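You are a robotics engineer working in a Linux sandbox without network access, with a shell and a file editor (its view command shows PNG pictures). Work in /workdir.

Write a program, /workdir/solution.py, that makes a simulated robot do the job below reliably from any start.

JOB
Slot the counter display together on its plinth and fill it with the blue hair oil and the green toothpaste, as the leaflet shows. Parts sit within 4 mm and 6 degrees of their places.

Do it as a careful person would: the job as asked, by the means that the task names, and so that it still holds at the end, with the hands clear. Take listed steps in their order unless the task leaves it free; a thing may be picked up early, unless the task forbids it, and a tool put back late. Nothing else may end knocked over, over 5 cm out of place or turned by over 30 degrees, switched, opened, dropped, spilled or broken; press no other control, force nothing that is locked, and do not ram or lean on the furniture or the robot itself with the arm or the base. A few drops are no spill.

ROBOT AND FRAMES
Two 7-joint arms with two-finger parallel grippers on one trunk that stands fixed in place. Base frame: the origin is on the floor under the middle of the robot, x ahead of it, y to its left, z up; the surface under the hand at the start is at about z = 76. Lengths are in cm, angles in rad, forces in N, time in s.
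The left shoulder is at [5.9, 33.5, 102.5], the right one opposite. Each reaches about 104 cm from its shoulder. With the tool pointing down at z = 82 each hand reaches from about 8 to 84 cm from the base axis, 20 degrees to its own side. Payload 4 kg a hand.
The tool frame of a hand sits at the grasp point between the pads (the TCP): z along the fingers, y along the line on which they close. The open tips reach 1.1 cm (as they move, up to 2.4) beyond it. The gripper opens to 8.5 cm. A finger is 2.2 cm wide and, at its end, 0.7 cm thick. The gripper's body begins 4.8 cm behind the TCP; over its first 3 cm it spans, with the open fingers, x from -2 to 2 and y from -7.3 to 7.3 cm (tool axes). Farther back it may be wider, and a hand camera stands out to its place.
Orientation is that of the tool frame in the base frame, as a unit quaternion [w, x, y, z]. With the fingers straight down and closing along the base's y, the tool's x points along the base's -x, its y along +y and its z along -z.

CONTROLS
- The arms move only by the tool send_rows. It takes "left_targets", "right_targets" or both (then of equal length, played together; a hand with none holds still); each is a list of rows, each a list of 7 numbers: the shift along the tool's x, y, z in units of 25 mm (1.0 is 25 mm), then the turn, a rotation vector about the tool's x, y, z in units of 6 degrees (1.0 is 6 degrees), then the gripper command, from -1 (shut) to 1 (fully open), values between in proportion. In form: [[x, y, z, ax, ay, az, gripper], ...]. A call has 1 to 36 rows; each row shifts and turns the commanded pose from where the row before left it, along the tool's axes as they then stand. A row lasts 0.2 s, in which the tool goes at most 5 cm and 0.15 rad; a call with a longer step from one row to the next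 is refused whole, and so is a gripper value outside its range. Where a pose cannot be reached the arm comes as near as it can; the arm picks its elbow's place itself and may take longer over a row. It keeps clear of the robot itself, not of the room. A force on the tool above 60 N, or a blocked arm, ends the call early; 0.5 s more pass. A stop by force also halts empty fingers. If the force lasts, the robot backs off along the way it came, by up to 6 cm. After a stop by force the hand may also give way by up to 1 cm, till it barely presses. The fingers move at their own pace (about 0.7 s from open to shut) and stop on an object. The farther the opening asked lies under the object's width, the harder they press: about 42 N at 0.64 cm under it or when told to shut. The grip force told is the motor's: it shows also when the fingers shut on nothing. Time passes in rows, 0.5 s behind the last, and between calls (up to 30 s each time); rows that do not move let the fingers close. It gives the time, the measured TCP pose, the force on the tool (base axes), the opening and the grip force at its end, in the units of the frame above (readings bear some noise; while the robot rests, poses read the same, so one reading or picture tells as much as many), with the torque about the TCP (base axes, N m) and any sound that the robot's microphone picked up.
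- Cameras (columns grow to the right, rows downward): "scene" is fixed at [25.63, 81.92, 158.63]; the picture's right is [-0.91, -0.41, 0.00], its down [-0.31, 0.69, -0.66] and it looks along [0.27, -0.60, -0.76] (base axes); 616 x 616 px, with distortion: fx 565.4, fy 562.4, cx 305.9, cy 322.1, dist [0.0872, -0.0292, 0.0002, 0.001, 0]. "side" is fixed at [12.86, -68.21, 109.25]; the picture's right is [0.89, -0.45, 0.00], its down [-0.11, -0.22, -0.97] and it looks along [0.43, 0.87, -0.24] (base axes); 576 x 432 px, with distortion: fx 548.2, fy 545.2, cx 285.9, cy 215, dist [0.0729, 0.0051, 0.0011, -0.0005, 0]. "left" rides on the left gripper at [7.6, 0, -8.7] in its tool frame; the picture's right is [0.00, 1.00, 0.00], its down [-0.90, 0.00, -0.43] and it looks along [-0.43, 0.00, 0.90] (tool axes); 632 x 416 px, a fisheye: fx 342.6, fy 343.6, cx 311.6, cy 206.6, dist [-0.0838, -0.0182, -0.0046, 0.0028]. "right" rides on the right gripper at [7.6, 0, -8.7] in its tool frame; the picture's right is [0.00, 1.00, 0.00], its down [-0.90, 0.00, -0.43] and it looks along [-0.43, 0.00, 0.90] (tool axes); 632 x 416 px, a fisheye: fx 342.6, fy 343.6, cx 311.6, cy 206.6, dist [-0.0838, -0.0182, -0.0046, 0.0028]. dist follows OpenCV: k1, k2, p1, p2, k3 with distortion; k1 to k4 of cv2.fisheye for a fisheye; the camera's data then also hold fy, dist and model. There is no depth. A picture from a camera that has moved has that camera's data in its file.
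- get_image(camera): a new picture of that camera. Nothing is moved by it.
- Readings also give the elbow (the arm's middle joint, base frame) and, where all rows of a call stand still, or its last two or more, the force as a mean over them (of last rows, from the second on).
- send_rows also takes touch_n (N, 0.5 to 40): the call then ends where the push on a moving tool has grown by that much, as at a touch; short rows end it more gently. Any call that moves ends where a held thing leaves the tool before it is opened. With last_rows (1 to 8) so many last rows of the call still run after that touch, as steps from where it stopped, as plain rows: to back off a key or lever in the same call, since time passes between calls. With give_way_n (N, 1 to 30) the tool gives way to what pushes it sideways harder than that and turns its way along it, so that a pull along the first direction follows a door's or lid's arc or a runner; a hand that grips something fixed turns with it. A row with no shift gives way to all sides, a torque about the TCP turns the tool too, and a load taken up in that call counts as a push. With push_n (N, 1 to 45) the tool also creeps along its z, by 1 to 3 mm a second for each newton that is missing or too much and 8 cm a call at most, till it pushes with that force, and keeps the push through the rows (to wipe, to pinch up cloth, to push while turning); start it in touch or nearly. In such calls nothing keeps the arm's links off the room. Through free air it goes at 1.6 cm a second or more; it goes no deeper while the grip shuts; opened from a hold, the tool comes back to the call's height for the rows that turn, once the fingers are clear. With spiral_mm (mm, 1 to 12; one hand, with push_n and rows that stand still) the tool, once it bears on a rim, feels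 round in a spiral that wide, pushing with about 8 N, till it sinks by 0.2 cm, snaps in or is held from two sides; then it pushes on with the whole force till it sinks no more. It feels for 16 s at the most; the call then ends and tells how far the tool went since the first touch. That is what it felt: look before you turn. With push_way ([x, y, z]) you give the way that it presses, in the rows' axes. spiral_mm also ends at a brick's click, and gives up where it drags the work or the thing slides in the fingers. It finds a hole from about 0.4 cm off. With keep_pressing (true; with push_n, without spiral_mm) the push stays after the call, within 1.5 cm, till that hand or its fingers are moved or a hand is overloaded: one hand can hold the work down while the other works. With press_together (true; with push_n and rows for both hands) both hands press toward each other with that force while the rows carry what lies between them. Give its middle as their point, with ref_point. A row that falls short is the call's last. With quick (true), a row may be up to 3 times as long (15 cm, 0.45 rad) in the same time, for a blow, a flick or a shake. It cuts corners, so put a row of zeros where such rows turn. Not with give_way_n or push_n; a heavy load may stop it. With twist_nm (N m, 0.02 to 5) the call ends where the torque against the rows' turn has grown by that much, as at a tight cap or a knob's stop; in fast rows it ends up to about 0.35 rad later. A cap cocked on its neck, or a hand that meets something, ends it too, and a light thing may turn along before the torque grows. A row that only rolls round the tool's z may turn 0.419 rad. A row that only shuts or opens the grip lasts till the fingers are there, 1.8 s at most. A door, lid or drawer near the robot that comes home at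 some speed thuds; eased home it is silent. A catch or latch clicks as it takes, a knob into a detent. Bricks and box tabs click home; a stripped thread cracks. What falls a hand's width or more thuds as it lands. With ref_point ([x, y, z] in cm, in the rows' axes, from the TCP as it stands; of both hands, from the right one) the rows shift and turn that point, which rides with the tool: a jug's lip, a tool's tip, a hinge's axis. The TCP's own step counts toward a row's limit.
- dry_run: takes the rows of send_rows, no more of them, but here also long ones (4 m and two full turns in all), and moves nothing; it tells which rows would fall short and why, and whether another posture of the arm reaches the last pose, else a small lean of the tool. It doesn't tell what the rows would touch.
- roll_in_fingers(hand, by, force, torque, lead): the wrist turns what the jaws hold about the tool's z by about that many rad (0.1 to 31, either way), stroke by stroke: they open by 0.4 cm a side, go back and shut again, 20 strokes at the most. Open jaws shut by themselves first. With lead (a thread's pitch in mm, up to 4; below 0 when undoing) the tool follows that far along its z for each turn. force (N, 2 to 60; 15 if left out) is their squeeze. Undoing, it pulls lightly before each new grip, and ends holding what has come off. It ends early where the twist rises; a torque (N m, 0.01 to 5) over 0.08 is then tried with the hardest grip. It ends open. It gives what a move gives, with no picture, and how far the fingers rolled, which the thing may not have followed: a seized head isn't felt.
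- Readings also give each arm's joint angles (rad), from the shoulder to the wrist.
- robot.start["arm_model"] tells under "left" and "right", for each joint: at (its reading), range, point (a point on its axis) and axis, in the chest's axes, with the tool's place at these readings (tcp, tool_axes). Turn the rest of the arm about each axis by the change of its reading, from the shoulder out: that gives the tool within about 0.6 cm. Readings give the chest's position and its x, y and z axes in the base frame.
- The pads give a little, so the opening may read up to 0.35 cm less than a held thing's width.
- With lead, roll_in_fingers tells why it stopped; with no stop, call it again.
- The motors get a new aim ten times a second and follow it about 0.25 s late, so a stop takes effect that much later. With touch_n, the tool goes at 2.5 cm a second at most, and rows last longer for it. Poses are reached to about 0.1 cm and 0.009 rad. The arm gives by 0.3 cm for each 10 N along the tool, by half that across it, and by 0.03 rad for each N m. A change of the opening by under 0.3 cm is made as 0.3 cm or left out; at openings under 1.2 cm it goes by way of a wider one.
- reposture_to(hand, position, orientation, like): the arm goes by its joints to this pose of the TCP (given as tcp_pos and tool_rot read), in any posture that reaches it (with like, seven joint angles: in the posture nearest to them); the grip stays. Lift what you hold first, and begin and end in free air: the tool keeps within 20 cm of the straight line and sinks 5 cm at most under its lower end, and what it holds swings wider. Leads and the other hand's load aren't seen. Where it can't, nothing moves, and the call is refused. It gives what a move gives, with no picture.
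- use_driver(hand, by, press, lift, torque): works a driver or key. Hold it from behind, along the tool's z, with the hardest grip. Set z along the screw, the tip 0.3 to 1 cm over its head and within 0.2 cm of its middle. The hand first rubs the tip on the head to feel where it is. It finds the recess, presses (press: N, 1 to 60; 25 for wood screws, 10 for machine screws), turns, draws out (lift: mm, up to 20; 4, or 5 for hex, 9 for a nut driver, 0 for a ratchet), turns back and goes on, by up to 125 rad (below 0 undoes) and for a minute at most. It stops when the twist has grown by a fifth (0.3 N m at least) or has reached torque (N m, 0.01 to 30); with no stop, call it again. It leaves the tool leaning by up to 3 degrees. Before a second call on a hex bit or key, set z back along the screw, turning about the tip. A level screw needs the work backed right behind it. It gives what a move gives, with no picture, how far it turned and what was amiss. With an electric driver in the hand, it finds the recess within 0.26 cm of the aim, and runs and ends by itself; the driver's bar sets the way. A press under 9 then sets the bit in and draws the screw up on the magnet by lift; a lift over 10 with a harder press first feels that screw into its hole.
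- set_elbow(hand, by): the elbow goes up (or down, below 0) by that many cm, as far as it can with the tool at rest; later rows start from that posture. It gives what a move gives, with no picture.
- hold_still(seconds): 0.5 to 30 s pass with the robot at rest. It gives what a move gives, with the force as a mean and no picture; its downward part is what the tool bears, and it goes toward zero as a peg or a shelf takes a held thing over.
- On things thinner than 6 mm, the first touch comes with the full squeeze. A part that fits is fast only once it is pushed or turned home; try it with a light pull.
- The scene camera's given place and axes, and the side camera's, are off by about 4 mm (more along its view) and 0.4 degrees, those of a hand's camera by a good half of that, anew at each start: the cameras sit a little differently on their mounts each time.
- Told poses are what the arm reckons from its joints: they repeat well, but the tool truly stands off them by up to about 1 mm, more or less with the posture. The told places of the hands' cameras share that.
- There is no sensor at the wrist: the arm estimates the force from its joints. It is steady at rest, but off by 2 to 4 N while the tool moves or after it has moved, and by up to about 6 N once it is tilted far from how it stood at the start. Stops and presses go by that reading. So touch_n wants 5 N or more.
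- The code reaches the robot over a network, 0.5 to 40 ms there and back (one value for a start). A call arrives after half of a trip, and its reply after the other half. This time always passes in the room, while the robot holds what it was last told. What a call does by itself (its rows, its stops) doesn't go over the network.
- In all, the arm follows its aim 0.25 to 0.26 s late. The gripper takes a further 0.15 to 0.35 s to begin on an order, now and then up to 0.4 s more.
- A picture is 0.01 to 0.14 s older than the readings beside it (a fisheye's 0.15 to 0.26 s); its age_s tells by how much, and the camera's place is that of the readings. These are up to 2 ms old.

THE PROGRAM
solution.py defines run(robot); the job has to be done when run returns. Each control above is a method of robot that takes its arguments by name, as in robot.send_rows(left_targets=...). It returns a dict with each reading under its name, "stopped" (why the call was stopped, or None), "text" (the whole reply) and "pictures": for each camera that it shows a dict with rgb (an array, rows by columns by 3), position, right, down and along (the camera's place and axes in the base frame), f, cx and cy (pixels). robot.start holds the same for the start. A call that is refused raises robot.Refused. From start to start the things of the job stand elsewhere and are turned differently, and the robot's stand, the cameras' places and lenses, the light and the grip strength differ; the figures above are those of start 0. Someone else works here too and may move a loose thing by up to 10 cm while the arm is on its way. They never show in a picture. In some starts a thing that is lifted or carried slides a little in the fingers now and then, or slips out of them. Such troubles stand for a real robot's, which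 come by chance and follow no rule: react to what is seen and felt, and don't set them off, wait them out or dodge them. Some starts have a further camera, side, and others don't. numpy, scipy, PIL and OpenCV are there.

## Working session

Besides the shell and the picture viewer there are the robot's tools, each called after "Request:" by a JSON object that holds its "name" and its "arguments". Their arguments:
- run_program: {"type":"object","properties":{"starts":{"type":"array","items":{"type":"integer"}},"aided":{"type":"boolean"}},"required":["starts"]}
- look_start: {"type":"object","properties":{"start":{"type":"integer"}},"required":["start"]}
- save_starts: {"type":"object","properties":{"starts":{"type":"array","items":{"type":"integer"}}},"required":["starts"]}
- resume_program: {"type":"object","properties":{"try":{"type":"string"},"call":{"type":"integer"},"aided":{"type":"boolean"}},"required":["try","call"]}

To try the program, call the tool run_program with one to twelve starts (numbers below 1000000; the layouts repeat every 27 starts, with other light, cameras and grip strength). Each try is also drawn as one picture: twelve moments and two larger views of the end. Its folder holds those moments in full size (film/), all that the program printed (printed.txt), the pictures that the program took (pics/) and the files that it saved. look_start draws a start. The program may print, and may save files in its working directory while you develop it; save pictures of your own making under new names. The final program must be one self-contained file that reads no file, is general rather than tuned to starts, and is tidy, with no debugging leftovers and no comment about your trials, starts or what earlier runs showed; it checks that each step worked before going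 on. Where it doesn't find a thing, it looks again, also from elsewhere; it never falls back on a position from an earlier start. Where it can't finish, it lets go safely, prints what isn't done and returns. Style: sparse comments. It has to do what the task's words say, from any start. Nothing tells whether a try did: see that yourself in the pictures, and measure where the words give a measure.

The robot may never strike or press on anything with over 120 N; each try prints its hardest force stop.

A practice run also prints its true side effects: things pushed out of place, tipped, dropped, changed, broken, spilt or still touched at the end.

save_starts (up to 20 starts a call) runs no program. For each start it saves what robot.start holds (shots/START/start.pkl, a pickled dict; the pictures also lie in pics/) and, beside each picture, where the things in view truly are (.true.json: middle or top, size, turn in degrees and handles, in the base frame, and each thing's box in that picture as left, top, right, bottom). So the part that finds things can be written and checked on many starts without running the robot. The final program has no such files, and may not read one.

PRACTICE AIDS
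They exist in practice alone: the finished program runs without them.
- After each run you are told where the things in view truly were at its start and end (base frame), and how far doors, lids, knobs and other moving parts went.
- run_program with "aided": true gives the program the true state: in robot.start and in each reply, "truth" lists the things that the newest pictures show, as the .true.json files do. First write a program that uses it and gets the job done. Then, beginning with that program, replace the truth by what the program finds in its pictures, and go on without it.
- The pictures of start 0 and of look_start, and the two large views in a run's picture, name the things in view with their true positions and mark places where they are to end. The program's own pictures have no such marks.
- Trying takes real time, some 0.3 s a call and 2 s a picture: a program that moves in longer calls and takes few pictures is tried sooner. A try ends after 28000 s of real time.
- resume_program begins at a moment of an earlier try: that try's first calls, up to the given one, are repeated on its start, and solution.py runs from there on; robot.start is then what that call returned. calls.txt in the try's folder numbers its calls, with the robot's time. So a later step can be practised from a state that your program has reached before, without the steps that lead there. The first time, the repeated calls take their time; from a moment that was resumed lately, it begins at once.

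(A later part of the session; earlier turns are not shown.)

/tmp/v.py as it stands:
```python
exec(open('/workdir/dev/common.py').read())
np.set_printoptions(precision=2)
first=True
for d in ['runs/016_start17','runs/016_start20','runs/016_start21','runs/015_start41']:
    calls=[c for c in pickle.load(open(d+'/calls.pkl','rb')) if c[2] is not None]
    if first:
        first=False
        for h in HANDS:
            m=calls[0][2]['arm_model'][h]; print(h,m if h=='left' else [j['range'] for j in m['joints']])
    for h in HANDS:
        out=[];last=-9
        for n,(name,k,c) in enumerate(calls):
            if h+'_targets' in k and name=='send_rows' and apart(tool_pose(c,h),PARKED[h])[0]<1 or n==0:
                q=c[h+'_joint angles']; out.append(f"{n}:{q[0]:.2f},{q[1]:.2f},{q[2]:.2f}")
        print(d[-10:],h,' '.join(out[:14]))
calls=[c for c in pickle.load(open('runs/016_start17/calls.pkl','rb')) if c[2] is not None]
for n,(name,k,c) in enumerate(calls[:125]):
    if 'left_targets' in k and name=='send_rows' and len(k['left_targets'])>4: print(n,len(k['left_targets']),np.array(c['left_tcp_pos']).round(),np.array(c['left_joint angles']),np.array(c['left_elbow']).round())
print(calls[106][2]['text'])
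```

```bash
cd /workdir && sed -i "s/^first=True/first=False/" /tmp/v.py && python3 /tmp/v.py
```

```text
16_start17 left 0:-0.62,0.47,-1.20 45:-2.69,-0.14,-2.01 182:-2.62,-0.17,-1.91 228:-2.80,-0.12,-2.17 229:-2.80,-0.12,-2.17 270:-2.73,-0.14,-2.08 316:-2.76,-0.13,-2.10 317:-2.75,-0.13,-2.10 360:-2.77,-0.13,-2.12 401:-2.76,-0.12,-2.12 442:-2.78,-0.12,-2.13 484:-2.78,-0.12,-2.13 530:-2.75,-0.13,-2.10 531:-2.75,-0.13,-2.10
16_start17 right 0:-0.14,0.33,-0.79 26:-0.01,-0.02,0.07 27:-0.02,-0.03,0.08 86:-0.02,-0.03,0.08 162:-1.22,0.00,-1.10 201:-1.16,-0.01,-1.03 202:-1.16,-0.01,-1.03 248:-1.25,0.62,-1.94 249:-1.25,0.62,-1.94 289:-1.13,0.77,-2.05 290:-1.13,0.77,-2.05 337:-1.11,0.79,-2.07 338:-1.13,0.77,-2.05 379:-1.13,0.77,-2.05
16_start20 left 0:-0.14,0.55,-0.84 45:0.19,0.04,0.70 125:-0.31,0.05,0.16 226:-0.72,0.07,-0.28 274:-0.83,0.07,-0.39 333:-0.83,0.07,-0.39 450:1.42,-0.41,1.43 571:0.36,0.05,0.89 615:0.36,0.06,0.89 658:0.35,0.05,0.87 702:0.38,0.05,0.90 746:0.33,0.05,0.85 789:0.33,0.04,0.85 832:0.33,0.05,0.85
16_start20 right 0:-0.54,0.36,-1.27 26:-0.39,-0.01,-0.29 27:-0.39,-0.02,-0.28 84:-0.38,-0.01,-0.28 135:1.60,-0.42,1.22 176:1.59,-0.41,1.21 232:1.95,-0.80,1.00 291:1.97,-0.81,0.99 435:1.94,-0.77,1.03 444:1.93,-0.76,1.03 456:1.92,-0.76,1.04 596:1.93,-0.77,1.03 639:1.92,-0.77,1.03 682:1.92,-0.76,1.03
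16_start21 left 0:-0.07,0.51,-0.67 45:0.10,0.04,0.61 225:-0.59,0.06,-0.12 265:-0.38,0.05,0.09 339:-0.24,0.05,0.24 388:-0.83,0.06,-0.39 416:-0.78,0.07,-0.33 417:-0.78,0.07,-0.33 462:-0.46,0.05,0.01 504:-0.46,0.06,0.01 505:-0.46,0.05,0.01 545:-0.51,0.06,-0.04 587:-0.14,0.04,0.35 627:0.15,0.05,0.66
16_start21 right 0:-0.52,0.58,-1.20 26:-0.25,-0.02,-0.17 27:-0.26,-0.03,-0.15 164:-0.27,-0.02,-0.17 165:-0.27,-0.02,-0.17 203:-0.29,-0.03,-0.17 204:-0.29,-0.02,-0.18 435:0.11,-0.03,0.21 448:0.22,-0.03,0.31 547:0.47,-0.04,0.55 668:0.42,-0.05,0.50 742:-0.72,-0.01,-0.60 768:-0.67,-0.01,-0.55 810:-0.59,-0.01,-0.47
15_start41 left 0:-0.58,0.48,-1.44 45:-0.76,0.07,-0.31 203:-0.87,0.08,-0.43 243:-0.84,0.07,-0.41 285:-0.81,0.07,-0.37 286:-0.81,0.07,-0.37 325:-0.78,0.07,-0.34 326:-0.78,0.07,-0.34 367:-0.76,0.07,-0.31 368:-0.76,0.07,-0.31 550:-1.59,0.38,-1.56 590:-1.59,0.35,-1.52 673:-1.55,0.54,-1.74 693:-1.60,0.37,-1.56
15_start41 right 0:-0.43,0.58,-1.16 26:-0.27,-0.02,-0.18 27:-0.28,-0.02,-0.17 87:1.12,-0.13,1.10 126:1.15,-0.14,1.13 164:0.54,-0.06,0.61 406:0.82,-0.07,0.87 467:0.68,-0.06,0.75 508:0.81,-0.07,0.85 629:1.00,-0.10,1.03 675:0.50,-0.04,0.58 676:0.50,-0.04,0.58
6 9 [ 33.  38. 110.] [-1.94  0.46 -2.26  1.89  0.45  1.39  2.65] [ -2.  50. 140.]
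29 11 [40. 22. 95.] [-1.84 -0.19 -2.02  2.15 -0.2   0.66  3.07] [  7.  24. 144.]
33 17 [ 44.  23. 101.] [-2.11 -0.49 -1.83  1.7  -0.57  1.37  1.96] [ 15.  15. 139.]
37 17 [38. 22. 92.] [-1.59 -0.8  -1.27  2.3  -1.08  1.01  0.86] [  6.   2. 132.]
41 17 [44. 23. 98.] [-2.07 -1.02 -1.25  1.74 -0.96  1.75 -0.76] [ 22.   1. 124.]
45 36 [ 36.  48. 110.] [-2.69 -0.14 -2.01  1.61 -0.13  1.48  3.03] [ 11.  29. 144.]
49 36 [ 48.  46. 110.] [-2.59 -0.78 -1.16  1.61 -1.04  1.73 -0.49] [ 31.  16. 132.]
50 24 [52. 46. 88.] [-2.66 -1.12 -1.45  2.05 -1.54  1.46 -1.56] [ 39.  14. 120.]
55 8 [52. 46. 83.] [-2.69 -1.21 -1.55  2.1  -1.67  1.44 -1.48] [ 41.  15. 117.]
58 7 [52. 46. 87.] [-2.67 -1.15 -1.47  2.07 -1.57  1.46 -1.54] [ 40.  14. 119.]
61 36 [48. 25. 90.] [-1.93 -1.08 -1.33  2.18 -1.39  1.24  1.93] [ 18.  -2. 122.]
62 22 [45. 13. 87.] [-1.91 -0.53 -2.29  2.13 -0.54  0.33  3.05] [ 12.  12. 139.]
69 5 [45. 13. 85.] [-2.04 -0.52 -2.45  2.14 -0.41  0.27  2.94] [ 14.  13. 139.]
74 11 [45. 13. 83.] [-2.12 -0.55 -2.56  2.15 -0.28  0.2   2.79] [ 16.  13. 138.]
75 20 [45. 13. 83.] [-2.14 -0.55 -2.59  2.15 -0.22  0.18  2.73] [ 16.  13. 138.]
80 7 [45. 13. 89.] [-2.02 -0.44 -2.45  2.09 -0.14  0.37  2.69] [ 12.  16. 140.]
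96 36 [54. 46. 96.] [-2.73 -0.84 -1.73  1.51 -0.89  1.44  0.35] [ 35.  19. 130.]
97 10 [56. 54. 96.] [-2.99 -1.01 -1.66  1.23 -1.01  1.68 -0.52] [ 41.  26. 124.]
102 9 [56. 54. 91.] [-2.98 -1.08 -1.69  1.32 -1.06  1.58 -0.48] [ 43.  26. 122.]
105 7 [56. 54. 95.] [-2.99 -1.03 -1.67  1.25 -1.02  1.65 -0.51] [ 42.  26. 124.]
left hand would fall short: row 4, 5, 6, 7 (row 4: joint 1 at its end (1 is at the shoulder); short by 1.9 cm and 0.017 rad; another posture of the arm reaches the last pose)
```

```bash
cd /workdir; wc -l src/*.py; cat build.sh; cat dev/hook.py; cat src/e_arms.py
```

```text
  140 src/a_geom.py
  129 src/b_shapes.py
   43 src/c_hand.py
  378 src/d_vision.py
  134 src/e_arms.py
  267 src/f_table.py
  173 src/g_plan.py
  563 src/h_job.py
 1827 total
#!/bin/bash
# ./build.sh            final build (note lines stripped)
# ./build.sh dev [DROPS] [SEED]  e.g. ./build.sh dev "dict(side=.5,yellow=1,red=1,toothpaste=.4,hair=.4,header=1)"
cd /workdir
if [ "$1" = dev ]; then cat src/*.py dev/hook.py > solution.py; echo "_DROP=${2:-dict()}; _SEED=${3:-0}" >> solution.py
else cat src/*.py | grep -vE '^ *note\(' > solution.py; fi
python3 -c "import solution" && wc -l solution.py


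# ======== development logging
import pickle as _pk, time as _tm, traceback as _tb
np.set_printoptions(precision=3, suppress=True, linewidth=250)
_TN={'display plinth':PLINTH,'blue side panel':PANEL,'red shelf':RED,'yellow shelf':YELLOW,'header card':HEADER,'blue hair oil bottle':BOTTLE,'green toothpaste carton':CARTON}
import re as _re
def _fmt(x):
    if isinstance(x,(float,np.floating)): return f'{x:.2f}'.replace('0.','.',int(abs(x)<1))
    if isinstance(x,np.ndarray) and x.shape==(6,): return '<'+' '.join(map(_fmt,x[:3]))+'|'+' '.join(f'{v/DEG:.1f}' for v in x[3:])+'>'
    if isinstance(x,(list,tuple,np.ndarray)): return '['+' '.join(map(_fmt,x))+']'
    x=_re.sub('; the commanded pose now.*','',str(x))
    return _re.sub(r'stopped in row (\d+) \((\w+) hand\): the force on the tool changed by as much as was asked',r'touch@\1',x)
class _Spy:
    def __init__(s,r):
        s.r=r; s.start=r.start; s.Refused=r.Refused; s.calls=[('start',{},s.strip(r.start))]; s.truth=r.start.get('truth') or []; s.n=0; s.clock=0
        s.f=open('log.txt','w'); s.t0=_tm.time(); s.pics=0; s.first=list(s.truth); s.last=s.truth
    def strip(s,d):
        d=dict(d); d['pictures']={k:{a:b for a,b in v.items() if a!='rgb'} for k,v in d.get('pictures',{}).items()}; return d
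    def log(s,*a):
        print(f'[{s.n} t{s.clock:.0f} p{s.pics}]',*map(_fmt,a),file=s.f,flush=True)
    def __getattr__(s,name):
        def call(**k):
            try: d=getattr(s.r,name)(**k)
            except s.r.Refused as e:
                s.log('REFUSED',name,str(e)[:200]); s.calls.append((name,k,None)); raise
            s.n+=1; s.pics+=name=='get_image'; s.clock=d.get('clock',s.clock); s.calls.append((name,k,s.strip(d)))
            if d.get('truth'): s.truth=d['truth']
            if d.get('stopped') and 'as was asked' not in d['stopped']: s.log('STOPPED',name,d['stopped'])
            if name=='dry_run' and 'short' in d['text']: s.log('dry',d['text'][:170])
            for key in d:
                if 'sound' in key or 'heard' in key: s.log('SOUND',d[key])
            return d
        return call
_J=[None]; _TR=[]
def _true(thing):
    tr=_J[0].robot.truth
    if isinstance(tr,dict): tr=tr['things']
    c=[t for t in tr if _TN.get(t['name']) is thing.shape]
    return min(c,key=lambda t:np.linalg.norm(t['centre']-thing.middle)) if c and thing.T is not None else None
def _vs(thing):
    t=_true(thing)
    if not t: return ''
    return f"| T {' '.join(map(str,t['centre']))} y{t['yaw']:.0f} t{t['tilt']} d{_fmt(thing.middle-t['centre'])} {(heading(thing.T[:3,0])/DEG-t['yaw']+90)%180-90:.1f}"+(f" myt{np.arccos(thing.T[2,2])/DEG:.0f}" if t['tilt']>6 else '')
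def note(*a,thing=None,views=None,**_):
    job=_J[0]; job.robot.log(*a,_vs(thing) if thing else ''); tb=job.table
    if a[0]=='calibrated':
        for t in (tb.plinth,tb.panels[0],tb.red,tb.header,tb.cartons[0]): job.robot.log('  ',t.name,_vs(t))
    if a[0] in ('TROUBLE','STOP') and not isinstance(a[1],Trouble): job.robot.log(_tb.format_exc()); print('EXC',_tb.format_exc()[-300:])
    if a[0]=='TROUBLE': print(f'{job.robot.n}:',str(a[1])[:90])
    if a[0] in ('loose','TROUBLE') and 'Replay' not in type(job.robot.r).__name__:
        _pk.dump(dict(T=[t.T for t in tb.scene],clutter=[(t.shape.boxes,t.T) for t in tb.clutter],placed={tb.scene.index(t):s for t,s in tb.placed.items()},
            mounts={n:m.T for n,m in job.mounts.items()},thing=tb.scene.index(thing) if thing else None,spot=a[1] if a[0]=='loose' else None,
            views=[v.n for v in views or []],hold=job.hold and (job.hold.hand,tb.scene.index(job.hold.thing),job.hold.grasp.T)),open(f'state_{job.robot.n}.pkl','wb'))
        _pk.dump(job.robot.calls,open('calls.pkl','wb'))
    if a[0]=='PLACED': _TR.clear()
    if a[0]=='TROUBLE':
        _TR.append(str(a[1]))
        if _TR.count(_TR[-1])>=3 and 'slipped' not in _TR[-1]: raise RuntimeError('3 times')
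    if 'Replay' in type(job.robot.r).__name__: job.robot.r.on_note(job,job.robot.n,a,thing,views)
_vi=View.__init__
def _view_init(s,*a): _vi(s,*a); s.n=(len(_J[0].robot.calls)-1 if _J[0] else 0,s.name)
View.__init__=_view_init
_ji=Job.__init__
def _job_init(s,robot):
    _ji(s,robot); _J[0]=s
    rng=np.random.default_rng(int(abs(robot.start['left_tcp_pos'][0])*1000+abs(robot.start['pictures']['left']['cx'])*10)+_SEED); follow=s.arms.follow
    todo={t for t in s.table.parts if rng.random()<_DROP.get(t.name.split()[0],0)}
    def dropping(hand,poses,**k):
        if s.hold and s.hold.hand==hand and s.hold.thing in todo and len(poses)>10 and not k:
            todo.discard(s.hold.thing); n=int(rng.integers(1,len(poses)-2)); follow(hand,poses[:n]); jaw=s.arms.jaw[hand]
            s.arms.jaw[hand]=s.hold.grasp.open; follow(hand,poses[n:n+4]); s.arms.grip(hand,jaw); s.arms.rest(); robot.log('FORCED DROP',s.hold.thing.name,n,len(poses)); return 'dropped'
        return follow(hand,poses,**k)
    s.arms.follow=dropping
Job.__init__=_job_init
def _final():
    job=_J[0]; tb=job.table; p=_true(tb.plinth)
    if not p: return
    P=pose((*p['centre'][:2],TABLE),rot(p['yaw']*DEG*Z))
    if P[:3,0]@tb.plinth.T[:3,0]<0: P=P@HALF_TURN
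    out=[]
    for t,slot in tb.placed.items():
        x,y,z={PANEL:(slot*SPAN,0,.6),YELLOW:(0,1.7,7.2),RED:(0,-3.4,5.2),CARTON:(slot*PITCH,1.7,2.2),BOTTLE:(slot*PITCH,-3.4,2.2),HEADER:(0,5.1,13.1)}[t.shape]
        q=_true(t); out.append((np.linalg.norm(apply(P,np.array([x,y,z])+t.shape.middle)-q['centre']),np.hypot((q['yaw']-p['yaw']+90)%180-90,q['tilt'])))
    job.robot.log('FINAL',out); print('placed',len(out),'worst',_fmt(np.max(out,0)) if out else '')
_run=run
def run(robot):
    spy=_Spy(robot)
    try:
        _run(spy); _final()
    except Exception:
        spy.log(_tb.format_exc()); print('CRASH',_tb.format_exc()[-100:])
    finally:
        spy.log('END real',_tm.time()-spy.t0,'cpu',_tm.process_time())
        if 'Replay' not in type(robot).__name__: _pk.dump(spy.calls,open('calls.pkl','wb'))

# ---------------------------------------------------------------- moving

def aimed(yaw, tilt=0.0):
    """Tool axes that point down and by tilt toward yaw, with the camera behind."""
    return rot(yaw * Z) @ rot(-tilt * Y) @ DOWN


def lean_and_yaw(T):
    axis = np.cross(-Z, T[:3, 2])
    lean = unit(axis) * np.arctan2(np.linalg.norm(axis), -T[2, 2])
    return lean, heading(-rot(-lean) @ T[:3, 0])


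def glide(A, B, turn=None, step=3.0, angle=0.12):
    """Poses from A to B, turning about the vertical by turn, or else the short way."""
    (lean_a, yaw_a), (lean_b, yaw_b) = lean_and_yaw(A), lean_and_yaw(B)
    turn = wrap(yaw_b - yaw_a) if turn is None else turn
    way = B[:3, 3] - A[:3, 3]
    count = max(1, int(np.ceil(max(np.linalg.norm(way) / step, np.hypot(turn, np.linalg.norm(lean_b - lean_a)) / angle))))
    return [pose(A[:3, 3] + s * way, rot(lean_a + s * (lean_b - lean_a)) @ aimed(yaw_a + s * turn))
            for s in np.arange(1, count + 1) / count]


def strain(hand, T):
    """Below 0 where the arm is at ease, 1 where its elbow or wrist is close to a limit."""
    way = apply(T, -WRIST * Z) - shoulder(hand)
    stretch, way = np.linalg.norm(way), unit(way)
    dip = np.arccos(np.clip((stretch ** 2 + FOREARM ** 2 - UPPER_ARM ** 2) / (2 * stretch * FOREARM), -1, 1))
    bend = np.arccos((np.cos(dip) * way - np.sin(dip) * unit(Z - way[2] * way)) @ T[:3, 2])
    return max((stretch - 67) / 5.6, (40 - stretch) / 9, (bend - 1.66) / 0.3)


def eased(hand, T):
    """The pose leaned away from the robot as far as the arm needs."""
    axis = rot(bearing(hand, T) * Z) @ -Y
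    leaned = (pose(T[:3, 3], rot(angle * DEG * axis) @ T[:3, :3]) for angle in range(40))
    return next((P for P in leaned if strain(hand, P) < 1), T)


def bearing(hand, T):
    return heading(apply(T, -WRIST * Z) - shoulder(hand))


def wind(hand, T, about=165 * DEG):
    """How far the last joints are wound from having the camera face the shoulder; they allow about one turn."""
    side = 1 if hand == "left" else -1
    return about + wrap(side * (lean_and_yaw(T)[1] - bearing(hand, T)) - about)


def turn_between(hand, A, wound, B):
    side = 1 if hand == "left" else -1
    return side * (wind(hand, B) - wound) + wrap(bearing(hand, B) - bearing(hand, A))


BODY_POINTS = lattice(BODY_BOXES, 1.8, shell=True)


@lru_cache(maxsize=None)
def hand_points(width):
    boxes = finger_boxes(width)
    return np.vstack([lattice([boxes[0], boxes[5]], 0.45, shell=True), lattice(boxes, 1.0, shell=True), BODY_POINTS])


class Arms:
    def __init__(self, robot):
        self.robot, self.now = robot, robot.start
        self.aim = {hand: self.tool(hand) for hand in HANDS}
        self.jaw = {hand: self.width(hand) for hand in HANDS}
        self.resting = True

    def tool(self, hand):
        return tool_pose(self.now, hand)

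    def width(self, hand):
        return self.now[hand + "_width"]

    def force(self, hand):
        return np.array(self.now[hand + "_force"])

    def presses(self, hand):
        return np.linalg.norm(self.force(hand)) > 12

    def holds(self, hand):
        return self.now[hand + "_grasp_force"] > 1.5 and self.width(hand) > 0.2

    def wound(self, hand):
        q = self.now[hand + "_joint angles"]
        return wind(hand, self.aim[hand], np.pi - q[6] - q[4] * np.cos(q[5]))

    def rows(self, hand, poses):
        jaw = np.clip(self.jaw[hand] / 4.25 - 1, -1, 1)
        steps = [offset(A, B) for A, B in zip([self.aim[hand], *poses], poses)]
        return {hand + "_targets": [np.r_[d[:3] / 2.5, d[3:] / (6 * DEG), jaw].tolist() for d in steps]}

    def reaches(self, hand, poses):
        try:
            return "short" not in self.robot.dry_run(**self.rows(hand, poses[::-int(np.ceil(len(poses) / 30))][::-1]))["text"]
        except self.robot.Refused:
            return False

    def follow(self, hand, poses, **options):
        """Plays the poses, a row each; gives the reason if the robot stopped on the way."""
        for i in range(0, len(poses), 36):
            self.now = self.robot.send_rows(**self.rows(hand, poses[i:i + 36]), **options)
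            self.resting = False
            aim, tool = poses[i:i + 36][-1], self.tool(hand)
            distance, angle = apart(aim, tool)
            astray = self.now["stopped"] or (distance > 0.6 or angle > 0.04) and not self.presses(hand)
            self.aim[hand] = tool if astray else aim if options or self.presses(hand) else aim @ nudge(0.25 * offset(aim, tool))
            if astray:
                return self.now["stopped"] or "fell short"
        return None

    def line(self, hand, T, step=2.0, **options):
        return self.follow(hand, glide(self.aim[hand], T, step=step), **options)

    def trim(self, hand, T, points, within=0.06):
        """Corrects the aim till the given points of the tool frame are read to be where T has them."""
        stopped = None
        for _ in range(4):
            if stopped or self.presses(hand) or np.abs(apply(self.tool(hand), points) - apply(T, points))[:, :2].max() < within:
                break
            stopped = self.follow(hand, [self.aim[hand] @ nudge(0.7 * offset(self.tool(hand), T))] * 2)
        return stopped

    def grip(self, hand, width):
        self.jaw[hand] = width
        self.follow(hand, [self.aim[hand]])

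    def rest(self, seconds=0.6):
        if not self.resting:
            self.now, self.resting = self.robot.hold_still(seconds=seconds), True
```

```bash
cd /workdir; cat src/h_job.py
```

```text
# ---------------------------------------------------------------- getting about and looking

Hold = namedtuple("Hold", "hand thing grasp")
PARKED = {"left": pose((36, 48, 110), aimed(0.8)), "right": pose((36, -36, 110), aimed(-0.5))}


def view_pose(target, yaw, tilt, distance):
    R = aimed(yaw * DEG, tilt * DEG)
    return pose(target - R @ (LENS + distance * np.array([-0.28, 0, 0.96])), R)


class Worker:
    def __init__(self, robot):
        self.robot, self.arms, self.table, self.hold = robot, Arms(robot), Table(), None
        self.fixed = [name for name in robot.start["pictures"] if name not in HANDS]
        self.mounts = {name: Unknown(np.eye(4), np.repeat([0.25, 0.005], 3)) for name in HANDS}
        self.mounts.update({name: Unknown(np.eye(4), [0.5, 0.5, 1, 0.009, 0.009, 0.009]) for name in self.fixed})

    def carry(self):
        if self.hold:
            hand, thing, grasp = self.hold
            thing.T = self.arms.tool(hand) @ inv(grasp.T)
            if not self.arms.holds(hand):
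                self.hold = None
                self.arms.jaw[hand] = grasp.open
                self.arms.line(hand, shifted(self.arms.aim[hand], 6 * Z), 1.0)
                raise Trouble(f"the {thing.name} slipped out of the fingers", thing)

    def route(self, hand, goal):
        """A way to the goal that keeps the hand and its load clear of everything, and that the arm can follow."""
        arms, without = self.arms, []
        start = arms.aim[hand]
        points = np.vstack([hand_points(width) for width in {round(arms.width(hand), 1), round(max(arms.width(hand), arms.jaw[hand]), 1)}])
        if self.hold and self.hold.hand == hand:
            points, without = np.vstack([points, apply(inv(self.hold.grasp.T), self.hold.thing.shape.hull)]), [self.hold.thing]
        obstacles = self.table.obstacles(*without, also=arm_boxes(arms.now, other_hand(hand)))
        ends = [(T[:3, 3], obstacles.gap(apply(T, points))) for T in (start, goal)]
        if ends[1][1] < 0 or strain(hand, goal) > 1.12:
            return None

        def clear(T):
            wanted = min(2.5, *(gap - 0.3 + 0.15 * max(np.linalg.norm(T[:2, 3] - p[:2]) - 0.5, 0) for p, gap in ends))
            return obstacles.gap(apply(eased(hand, T), points), 2.6) >= wanted

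        turn = turn_between(hand, start, arms.wound(hand), goal)
        top = max(start[2, 3], goal[2, 3])
        for turn in (turn, turn - np.copysign(2 * np.pi, turn)):
            refused = 0
            for z in (0, *(top + np.array([0, 3, 6, 9, 13, 17, 22, 28]))):
                a, b = (shifted(T, max(z - T[2, 3], 0) * Z) for T in (start, goal))
                if refused < 2 and all(map(clear, glide(a, b, turn, 1.5) + glide(start, a, step=1.5) + glide(b, goal, step=1.5))):
                    marks = [eased(hand, T) for T in glide(start, a, step=2) + glide(a, b, turn) + glide(b, goal, step=2)]
                    poses = [T for A, B in zip([start, *marks], [*marks, goal]) for T in glide(A, B, step=3.1, angle=0.135)]
                    if arms.reaches(hand, poses):
                        return poses
                    refused += 1
        return None

    def travel(self, hand, goal):
        poses = self.route(hand, goal)
        stopped = self.arms.follow(hand, poses) if poses else "no clear way"
        note("travel", hand, goal[:3, 3], stopped) if stopped else None
        self.carry()
        if poses and (self.arms.now["stopped"] or self.arms.presses(hand)):
            self.arms.line(hand, shifted(self.arms.tool(hand), 5 * Z), 1.0)
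            raise Trouble(f"something is in the way of the {hand} hand", self.table.plinth)
        return not stopped

    def park(self, hand):
        if apart(self.arms.tool(hand), PARKED[hand])[0] > 2:
            self.travel(hand, PARKED[hand])

    def views(self, *cameras):
        self.arms.rest()
        self.carry()
        return [View(name, self.robot.get_image(camera=name)["pictures"][name], self.mounts[name], self.arms.now) for name in cameras]

    def open_wide(self, hand, goal):
        """Goes there with the fingers out of the camera's way, if there is room for that."""
        for self.arms.jaw[hand] in (8.5, self.arms.jaw[hand], 2.5):
            if self.travel(hand, goal):
                return True
        self.arms.jaw[hand] = self.arms.width(hand)
        return False

    def view_from(self, hand, T):
        return self.views(hand) if self.open_wide(hand, T) else []

    def viewpoints(self, hands, target, tilts, distances):
        obstacles = self.table.obstacles()
        for hand, yaw, tilt, distance in itertools.product(hands, range(-180, 180, 15), tilts, distances):
            T = view_pose(target, yaw, tilt, distance)
            if strain(hand, T) < 0.7 and T[0, 3] > 24 and obstacles.gap(apply(T, hand_points(8.5)), 3.1) > 3:
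                yield hand, T, apply(T, LENS)

    def view_from_best(self, options):
        for _, hand, T in sorted(options, key=lambda option: -option[0])[:30:2]:
            self.park(other_hand(hand))
            if self.open_wide(hand, T):
                return self.views(hand)
        return []

    def look_at(self, target, views):
        """One more view of the target, from where little hides it and it has not been seen yet."""
        sights = [unit(target - view.T[:3, 3]) for view in views if view.close_to(target)]
        obstacles, marks, options = self.table.obstacles(), target + lattice([box(-4, 4, -4, 4, 0, 2)], 2), []
        for hand, T, eye in self.viewpoints(HANDS, target, (-12, 5, 20), (31,)):
            fresh = min([0.7] + [np.linalg.norm(unit(target - eye) - sight) for sight in sights])
            effort = abs(wind(hand, T) - self.arms.wound(hand)) + apart(self.arms.aim[hand], T)[0] / 25
            options.append((fresh * (1.2 - obstacles.hide(eye, marks).mean()) - 0.03 * effort, hand, T))
        return self.view_from_best(options)

    def surround(self, target, views, count):
        for _ in range(count - sum(view.close_to(target) for view in views)):
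            views += self.look_at(target, views)

    def watch(self, way=0 * Z):
        """Sets the free hand's camera to see the held part from its side, after it has gone that way; gives the cameras to use."""
        worker, thing, _ = self.hold
        boxes, middle = arm_boxes(self.arms.now, worker), thing.middle + way
        arm, others = Boxes(boxes + moved(pose(way), boxes)), self.table.obstacles(thing)
        marks, options = apply(thing.T, thing.shape.hull) + way, []
        for hand, T, eye in self.viewpoints([other_hand(worker)], middle, (20, 35), (28, 36, 46)):
            shown = 1 - (arm.hide(eye, marks) | others.hide(eye, marks)).mean()
            across = abs(unit(middle - eye) @ self.arms.tool(worker)[:3, 1])
            if arm.gap(apply(T, hand_points(8.5)), 8) > 7:
                options.append((shown * min(across, 0.65) * 50 / (np.linalg.norm(middle - eye) + 20), hand, T))
        for worth, hand, T in sorted(options, key=lambda option: -option[0])[:8]:
            if self.travel(hand, T):
                note("watch", worth)
                return [hand] + self.fixed * int(worth < 0.25)
        return self.fixed

    def survey(self):
        table, start = self.table, self.robot.start
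        views, missing = [View(name, picture, self.mounts[name], start) for name, picture in start["pictures"].items()], table.kits
        for x, y, yaw, tilt in ((33, 0, 0, 0.2), (50, 8, 0.5, 0), (42, -8, 1.2, 0)):
            views += self.view_from("right", pose((x + 8, -16 - y, 110), aimed(-yaw, tilt)))
            views += self.view_from("left", pose((x, 38 + y, 110), aimed(yaw + 0.1, tilt)))
            missing = [kit for kit in missing if not table.find_kit(kit, views)]
            if not missing:
                break
        else:
            raise Trouble("could not find the " + " or the ".join(kit.name for kit in missing))
        table.find_clutter(views)
        if table.plinth.T[:3, 1] @ [1, 0.5, 0] < 0:
            table.kits[0].put(table.plinth.T @ HALF_TURN)
        for hand, kit, side in (("right", table.kits[1], -1), ("left", table.kits[0], 1)):
            for yaw, tilt, distance in ((0, 15, 27), (90, -5, 33), (180, -20, 25), (270, 0, 30)):
                views += self.view_from(hand, view_pose(kit.stand.T[:3, 3] + 2 * Z, side * yaw, tilt, distance))
            self.park(hand)
        table.calibrate(views, self.mounts.values())
        table.find_clutter(views)

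    def orient(self, carton, before, views):
        """Tells which way round a carton lies: as before if it has hardly turned, or else by its print."""
        carton.T = min(lookalikes(carton.T), key=lambda T: apart(before, T)[1])
        if apart(before, carton.T)[1] < 25 * DEG and carton.T[2, 2] > 0.9:
            return
        obstacles = self.table.obstacles(carton)
        for face in sorted(lookalikes(carton.T)[:4], key=lambda T: T[2, 1]):
            if self.table.read_print(carton, views):
                return
            marks = apply(face, [(0, -1.2, z) for z in (4, 5, 6, 7)])
            options = [(facing(face, eye) * (1 - obstacles.hide(eye, marks).mean()), hand, T)
                       for hand, T, eye in self.viewpoints(HANDS, carton.middle, (-12, 5, 20, 35), (22, 28))]
            views += self.view_from_best([option for option in options if option[0] > 0.012])
        self.table.read_print(carton, views)

    def still_in_kit(self, thing, views):
        table, kit = self.table, self.table.homes[thing][0]
        if thing not in kit.members:
            return False
        self.surround(thing.middle, views, 3)
        if not table.confirm(kit.things, views, NUDGED, cameras=sags(views)):
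            if not (table.find_kit(kit, views, kit.stand.T[:3, 3]) and table.confirm(kit.things, views, NUDGED, cameras=sags(views))):
                return False
        if not table.confirm([thing], views, SEATED):
            return False
        table.enter(thing)
        return True

    def locate(self, thing, views):
        """Looks for a part from side after side, first close to where it was."""
        if self.still_in_kit(thing, views):
            return
        table, before, near = self.table, thing.T, thing.middle
        target = np.r_[near[:2], TABLE + 3]
        elsewhere = sorted((np.array([x, y, TABLE + 6]) for x in (42, 62) for y in (-25, 0, 25, 50)), key=lambda p: np.linalg.norm(p - near))
        thing.T, looks = None, 0
        table.enter(thing)
        while elsewhere and looks < 6:
            views += self.look_at(target, views)
            self.surround(target, views, 2)
            scan = Scan(views, table.scene + table.clutter)
            target = scan.spot(thing.shape.colour, near)
            note("spot", target)
            if target is None:
                target = elsewhere.pop(0)
                continue
            looks += 1
            if looks > 1 and table.find_loose(thing, scan, target) > 0.76 - 0.04 * looks:
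                if thing.shape is CARTON:
                    self.orient(thing, before, views)
                return table.enter(thing)
            thing.T = None
        thing.T = before
        raise Trouble(f"could not find the {thing.name}", thing)

    def review(self, views):
        """Checks the display and each part in it."""
        table = self.table
        self.surround(table.plinth.middle + 4 * Z, views, 3)
        if not (table.confirm(table.display, views, NUDGED, cameras=sags(views)) or table.find_display(views)):
            raise Trouble("could not find the display", table.plinth)
        for thing in list(table.placed)[::-1]:
            loaded = any(thing in table.bearers(other.shape) for other in table.placed)
            if not (loaded or table.confirm([thing], views, SEATED) and table.sits(thing, table.placed[thing])):
                self.locate(thing, views)


# ---------------------------------------------------------------- the job

# a part's spread between the pads, along the tool's axes and about its x and y
FIRM, SLID = (0.06, 0.07, 0.05, 0.012, 0.015), (0.4, 0.08, 0.4, 0.015, 0.08)


def feelers(shape):
    """For each attempt, the shifts along and across the display and the twists with which a part feels its way in."""
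    def around(*steps):
        return [0 * X] + [sign * step for step in steps for sign in (1, -1)]

    if shape is CARTON:           # it swings in the light grip at each touch, and has to be measured again
        return [[aside] for aside in [0 * X] + around(0.16 * X, 0.16 * Y)]
    if shape in (YELLOW, RED):
        return 4 * [around(0.1 * X, 0.2 * X, 0.3 * X)]
    return 2 * [around(0.16 * X, 0.16 * Y), around(*[7 * DEG * Z] * (shape is BOTTLE), 0.2 * (X + Y), 0.2 * (X - Y))]


class Job(Worker):
    def plans(self, thing):
        """Ways to take a part, each with a way to set it; then those after which the other hand has to take over."""
        table, grasps = self.table, GRASPS[thing.shape]
        slots, direct = table.free_slots(thing.shape), picks(table, thing, [grasp for grasp in grasps if grasp.seats])
        for slot in slots:
            goals = puts(table, thing, slot, dict.fromkeys(pick.grasp for pick in direct))
            yield [(pick.cost + put.cost + 0.15 * abs(wind(pick.hand, pick.T) - wind(pick.hand, put.T)), pick, put)
                   for pick in direct for put in goals if pick[1:3] == put[1:3]]
        goals = puts(table, thing, slots[0], grasps)
        yield [(pick.cost + 2 * relay, pick, None) for pick in picks(table, thing, grasps)[:50]
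               for relay, _ in itertools.islice(takers(pick.hand, pick.grasp, goals), 1)]

    def choose(self, things, vary):
        table = self.table
        side = 1 if things[0].shape is PANEL else -1
        for thing in sorted(things, key=lambda thing: (thing in table.homes[thing][0].members, side * thing.T[1, 3])):
            for plans in self.plans(thing):
                for cost, pick, put in sorted(plans, key=lambda plan: plan[0] + vary * table.rng.random())[:8]:
                    hand, above = pick.hand, shifted(pick.T, 5.5 * upward(pick.T))
                    self.park(other_hand(hand))
                    onward = [pick.T, above]
                    if put:
                        over = shifted(put.T, (DEPTH[thing.shape] + 3) * Z)
                        onward += glide(above, over, turn_between(hand, above, wind(hand, above), over), 8, 0.4) + [put.T]
                    self.arms.jaw[hand] = pick.grasp.open
                    there = self.route(hand, above)
                    note("plan", thing.name, hand, put and put.slot, cost, pick.grasp.contact, pick.grasp.T[:3, 2], wind(hand, pick.T) / DEG, bool(there))
                    if there and self.arms.reaches(hand, there[::-6][::-1] + onward):
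                        return thing, pick
        self.drag(things[0])
        raise Trouble(f"no arm can bring the {things[0].name} to its place", things[0])

    def drag(self, thing):
        arms = self.arms
        for (_, hand, _, T, *_), shift in drags(self.table, thing):
< truncated lines 278-295 >
...   if not stopped or apart(arms.tool(hand), T)[0] < 0.35:
            arms.grip(hand, grasp.shut)
            arms.rest()
            note("gripped", arms.width(hand), arms.now[hand + "_grasp_force"], arms.force(hand), thing=thing)
            if arms.holds(hand) and -0.37 < arms.width(hand) - grasp.width < 0.3:
                return grasp.at(grasp.T @ nudge(offset(T, arms.tool(hand)) * [1, 0, 1, 0, 1, 0]))
            arms.grip(hand, grasp.open)
        arms.line(hand, shifted(T, 5.5 * way), 1.0)
        raise Trouble(f"the fingers did not get hold of the {thing.name}", None if self.hold else thing)

    def fetch(self, things, vary):
        table, arms = self.table, self.arms
        thing, (_, hand, grasp, T, *_) = self.choose(things, vary)
        if not self.open_wide(hand, shifted(T, 5.5 * upward(T))):
            raise Trouble(f"the {hand} hand did not get to the {thing.name}", thing)
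        views, kit = self.views(hand), table.homes[thing][0]
        at_home = thing in kit.members
        if not (table.confirm(kit.things if at_home else [thing], views, [0.3, 0.3, 0.05, 0.002, 0.002, 0.015 if at_home else 0.05], pose(thing.middle))
                and table.confirm([thing], views, SEATED, pose(thing.middle))):
            raise Trouble(f"the {thing.name} is not where it was", thing)
        self.hold = Hold(hand, thing, self.take(hand, thing, grasp, upward(T)))
        kit.members.pop(thing, None)
        start, out = arms.aim[hand], 0 * Z if at_home else way_out(table, thing)
        note("way out", out) if not at_home else None
        free = shifted(start, out)
        stopped = arms.follow(hand, glide(start, free, step=0.7) + glide(free, shifted(free, 4 * Z), step=0.7), touch_n=20)
        self.carry()
        if stopped and apart(arms.tool(hand), free)[0] < 3.2:
            arms.line(hand, start, 0.7)
            self.release()
            raise Trouble(f"could not lift the {thing.name}", thing)

    def release(self):
        (hand, _, grasp), self.hold = self.hold, None
        self.arms.grip(hand, grasp.loose)
        self.arms.line(hand, shifted(self.arms.aim[hand], 5.5 * upward(self.arms.aim[hand])), 0.8)

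    def measure_load(self, views):
        """Finds the part in the fingers, where it may have slid; false if it is not seen there."""
        hand, thing, grasp = self.hold
        tool, before, hinge = self.arms.tool(hand), thing.T, grasp.hinge @ grasp.T[:3, :3]
        pads = tool @ pose((0, 0, tip(grasp.width) - 1.2), rot(np.arctan2(hinge[0], hinge[2]) * Y))

        def fit(spread, favour, x=0, z=0, angle=0):
            slid = pads @ nudge(np.array([x, 0, z, 0, angle, 0]))
            thing.T = slid @ inv(pads) @ before
            load = self.table.fit([thing], views, np.r_[spread, 1.5 * spread[4] if hinge.any() else 0.012], slid)
            backing = (load.backing[::2].mean() + load.backing[::2].min()) / 2
            return backing * (1 if favour else ramp(load.shown, 0, 60)) - 0.3 * self.table.overlap(thing) + favour, thing.T

        fits = [fit(FIRM, 0.13), fit(SLID, 0.1)]
        if max(worth for worth, _ in fits) < 0.86:
            fits += [fit(SLID, 0, *start) for start in itertools.product((-0.8, 0.8), (-1.2, 0, 1.2, 2.4), np.arange(-36, 37, 12) * DEG)]
        best, thing.T = max(fits, key=lambda fit: fit[0])
        note("load", offset(pads, thing.T @ inv(before) @ pads), [w for w, _ in fits[:2]], [max(w for w, _ in fits[2:])] if fits[2:] else "", thing=thing, views=views)
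        if best > 0.6:
            self.hold = Hold(hand, thing, grasp.at(inv(thing.T) @ tool))
        self.carry()
        return best > 0.6

    def inspect(self, cameras):
        """Measures the display and the held part, as the working hand sees them."""
        table, (hand, thing, _) = self.table, self.hold
        views = self.views(hand, *cameras)
        for sag in sags(views[1:]):
            sag.spread = sag.spread * 2
        if not table.confirm(table.display, views, NUDGED, cameras=sags(views[1:])):
            if not table.find_display(views + self.views(*set(self.fixed) - set(cameras))):
                raise Trouble("the display is not where it was", table.plinth)
        if not self.measure_load(views):
            raise Trouble(f"lost sight of the {thing.name} in the fingers", thing)
        bearers = [Body([b], [0.06, 0.06, 0.02, 0.002, 0.01 if b.shape is PANEL else 0.002, 0.006]) for b in table.bearers(thing.shape)]
        if bearers:
            settle(bearers, views, table.scene)
            note("bearers", [(offset(b.expected, b.T), b.support) for b in bearers])

    def lower(self, top, bottom):
        """Takes the held part from over its seat down till it touches; gives its height there."""
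        arms, (hand, thing, grasp) = self.arms, self.hold
        foot = apply(inv(grasp.T), [thing.shape.lo, thing.shape.hi * [1, 1, 0]])
        arms.line(hand, top, 0.5)
        arms.trim(hand, top, foot)
        self.carry()
        near = shifted(bottom, 0.35 * Z)
        way = near[:3, 3] - top[:3, 3]
        start, drop = arms.aim[hand], -way[2]
        steps = [d for d in np.r_[np.arange(0.12, 1, 0.12), np.arange(1.1, drop, 0.3)] if d < drop] + [drop]
        if not arms.follow(hand, [shifted(start, way * d / drop) for d in steps], touch_n=7):
            if drop > 3:
                arms.trim(hand, near, foot)
            if not arms.presses(hand):
                arms.line(hand, shifted(arms.aim[hand], -2 * Z), 0.1, touch_n=6)
        self.carry()
        return arms.tool(hand)[2, 3] - bottom[2, 3]

    def insert(self, slot, flip):
        table, arms = self.table, self.arms
        hand, thing, _ = self.hold
        shape, depth = thing.shape, DEPTH[thing.shape]

        def tool_at(height, x=0, y=0, twist=0):
            return table.seat(shape, slot) @ pose((x, y, height), rot(twist * Z)) @ flip @ self.hold.grasp.T

        def feel_in(asides):
            height, play = depth, np.r_[table.play(shape, slot), 0]
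            for aside in asides:
                height = self.lower(tool_at(height + 0.4, *aside), tool_at(0, *(0.6 * aside + play)))
                note("down", aside, height, arms.force(hand), thing=thing)
                if height < max(0.4, (depth - 1) / 2):
                    if shape in (CARTON, BOTTLE):      # the touch tells their height better than the pictures do
                        self.hold = Hold(hand, thing, self.hold.grasp.at(shifted(self.hold.grasp.T, height * Z)))
                    self.inspect(cameras)
                    note("seated?", offset(table.seat(shape, slot) @ flip, thing.T))
                    return table.sits(thing, slot, 1.15)
            return False

        forward = -{YELLOW: 1.8, RED: 1.0}.get(shape, 0)
        obstacles, planned = table.obstacles(thing), tool_at(0)
        hull = apply(table.seat(shape, slot), shape.hull + forward * Y)
        heights = sorted(depth + np.array([3, 4.5, 6.5, 8.5]), key=lambda h: -obstacles.gap(hull + h * Z, 1.95))
        if not any(self.travel(hand, tool_at(height, y=forward)) for height in heights):
            raise Trouble(f"the {hand} hand did not get to the display", thing)
        cameras = self.watch(tool_at(depth + 0.7)[:3, 3] - arms.aim[hand][:3, 3])
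        for asides in feelers(shape):
            self.inspect(cameras)
            distance, angle = apart(planned, tool_at(0))
            if distance > 1.2 or angle > 5 * DEG:
                return
            level = tool_at(depth + 0.7)
            over = shifted(level, max(arms.aim[hand][2, 3] - level[2, 3] - 1.5, 0) * Z)
            touched = arms.follow(hand, glide(arms.aim[hand], over, step=0.5) + glide(over, level, step=0.5), touch_n=10)
            self.carry()
            note("entry", touched, thing=thing)
            if not touched:
                self.inspect(cameras)
                if feel_in(asides):
                    return self.leave(slot, cameras)
            arms.line(hand, shifted(arms.aim[hand], max(level[2, 3] - arms.aim[hand][2, 3] + 1, 1.5) * Z), 0.5)
        raise Trouble(f"the {thing.name} does not go in", thing)

    def leave(self, slot, cameras):
        table = self.table
        hand, thing, _ = self.hold
        self.release()
        thing.T = pose((*thing.T[:2, 3], table.seat(thing.shape, slot)[2, 3]), rot(heading(thing.T[:3, 0]) * Z))
        table.placed[thing] = slot
        if not (table.confirm([thing], self.views(hand, *cameras), [0.07, 0.07, 0.02, 0.003, 0.005, 0.008]) and table.sits(thing, slot)):
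            raise Trouble(f"the {thing.name} did not stay in its place", thing)
        note("PLACED", thing.name, slot, thing=thing)

    def hand_over(self, goals):
        table, arms = self.table, self.arms
        giver, thing, grasp = self.hold
        hand, obstacles = other_hand(giver), table.obstacles(thing)
        for _, taker in itertools.islice(takers(giver, grasp, goals), 8):
            options = []
            for T in meetings(table, giver, grasp, taker):
                poses = {giver: T @ grasp.T, hand: T @ taker.T @ pose(-6 * Z)}
                points = np.vstack([apply(T, thing.shape.hull), *(apply(P, hand_points(8.5)) for P in poses.values())])
                if all(P[2, 2] < -0.3 and strain(h, P) < 0.7 for h, P in poses.items()) and obstacles.gap(points) > 3:
                    options.append((len(options) / 10 + sum(3 * ramp(abs(wind(h, P) - 165 * DEG), 150 * DEG, 180 * DEG) for h, P in poses.items()), poses))
            for _, poses in sorted(options, key=lambda option: option[0])[:3]:
                self.park(hand)
                note("meet", hand, taker.contact, taker.T[:3, 2], taker.seats, poses[giver][:3, 3], poses[giver][:3, 2], poses[hand][:3, 2])
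                if not (self.travel(giver, poses[giver]) and self.open_wide(hand, poses[hand])):
                    continue
                views = self.views(hand, giver, *self.fixed)
                if not self.measure_load(views):
                    raise Trouble(f"lost sight of the {thing.name} in the fingers", thing)
                table.confirm([thing], views, np.repeat([0.1, 0.01], 3), pose(thing.middle), sags(views[1:]))
                T = thing.T @ taker.T
                distance, angle = apart(poses[hand] @ pose(6 * Z), T)
                if distance > 1.5 or angle > 8 * DEG or distance > 0.5 and not self.hold.grasp.leaves_room(taker):
                    return self.park(hand)
                if arms.reaches(hand, glide(arms.aim[hand], T)):
                    self.hold = Hold(hand, thing, self.take(hand, thing, taker, -T[:3, 2]))
                    arms.grip(giver, grasp.open)
                    arms.line(giver, arms.aim[giver] @ pose(-7 * Z), 1.0)
                    return self.park(giver)
        raise Trouble(f"the hands cannot pass the {thing.name} on", thing)

    def deliver(self):
        """Sets the held part into the display, or passes it to the other hand if this grasp cannot."""
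        table, arms = self.table, self.arms
        hand, thing, grasp = self.hold
        slots = table.free_slots(thing.shape)
        for slot in slots:
            for put in sorted(puts(table, thing, slot, [grasp], 0.2), key=lambda put: put.cost + 0.15 * abs(wind(hand, put.T) - arms.wound(hand))):
                over = shifted(put.T, (DEPTH[thing.shape] + 3) * Z)
                way = glide(arms.aim[hand], over, turn_between(hand, arms.aim[hand], arms.wound(hand), over))
                if put.hand == hand and arms.reaches(hand, way + [put.T]):
                    return self.insert(slot, put.flip)
        self.hand_over(puts(table, thing, slots[0], GRASPS[thing.shape]))

    def set_down(self):
        """Puts the held part back into its stand, or else flat on the freest spot of the table."""
        table, arms = self.table, self.arms
        self.measure_load(self.views(self.hold.hand, *self.watch()))
        hand, thing, grasp = self.hold
        shape, (kit, place) = thing.shape, table.homes[thing]
        R = rot(-lean_and_yaw(arms.aim[hand])[0]) @ thing.T[:3, :3]
        up = max((*R.T, *-R.T), key=lambda way: way[2])
        flat = pose(rotation=rot(unit(np.cross(up, Z)) * np.arccos(min(up[2], 1))) @ R) @ pose(-shape.middle)
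        hull, obstacles = apply(flat, shape.hull), table.obstacles(thing)
        spots = table.rng.dirichlet([0.5] * len(table.kits), 200) @ [k.stand.T[:3, 3] for k in table.kits] - hull[:, 2].min() * Z
        goals = [kit.stand.T @ place @ flip for flip in flips(shape) if grasp.seats]
        goals += [shifted(flat, spot) for spot in sorted(spots, key=lambda spot: -obstacles.gap(hull + spot + 3 * Z))[:30:3]]
        self.park(other_hand(hand))
        any(self.travel(hand, shifted(goal @ grasp.T, 5 * Z)) for goal in goals)
        height = apply(thing.T, shape.hull)[:, 2].min() - TABLE
        arms.line(hand, shifted(arms.aim[hand], -(height + 0.3) * Z), 0.25, touch_n=6)
        self.carry()
        self.release()

    def recover(self, thing):
        table = self.table
        doubts = [thing]
        if self.hold:
            doubts.append(self.hold.thing)
            self.set_down()
        for hand in HANDS:
            self.park(hand)
        views = self.views(*self.fixed)
        for thing in set(doubts) - {table.plinth}:
            self.locate(thing, views)
        self.review(views)

    def work(self):
        table, doubt, last, spent = self.table, None, None, np.zeros(len(self.table.parts) + 1)
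        self.survey()
        while spent.max() < 30:
            spent[len(table.placed)] += 1
            try:
                if doubt:
                    self.recover(doubt)
                    doubt = None
                elif self.hold:
                    self.deliver()
                elif table.next_step():
                    self.fetch(table.next_step(), 0.1 * max(spent[len(table.placed)] - 8, 0))
                else:
                    self.recover(table.plinth)
                    if not table.next_step():
                        return
            except (Trouble, ValueError, self.robot.Refused) as trouble:
                note("TROUBLE", trouble)
                spent[len(table.placed)] += 2
                doubt = getattr(trouble, "thing", None) or doubt or (table.plinth if str(trouble) == last else None)
                last = str(trouble)
        raise Trouble("too many setbacks")

    def finish(self):
        steps = [self.set_down] * bool(self.hold) + [partial(self.park, hand) for hand in HANDS]
        for step in steps:
            try:
                step()
            except (Trouble, self.robot.Refused) as trouble:
                print(trouble)


def run(robot):
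    job = Job(robot)
    try:
        job.work()
    except Exception as trouble:
        note("STOP", trouble)
        missing = [thing.name for thing in job.table.parts if thing not in job.table.placed]
        print(f"Stopped: {trouble}. Not in place: {', '.join(missing) or 'nothing'}.")
    job.finish()
```

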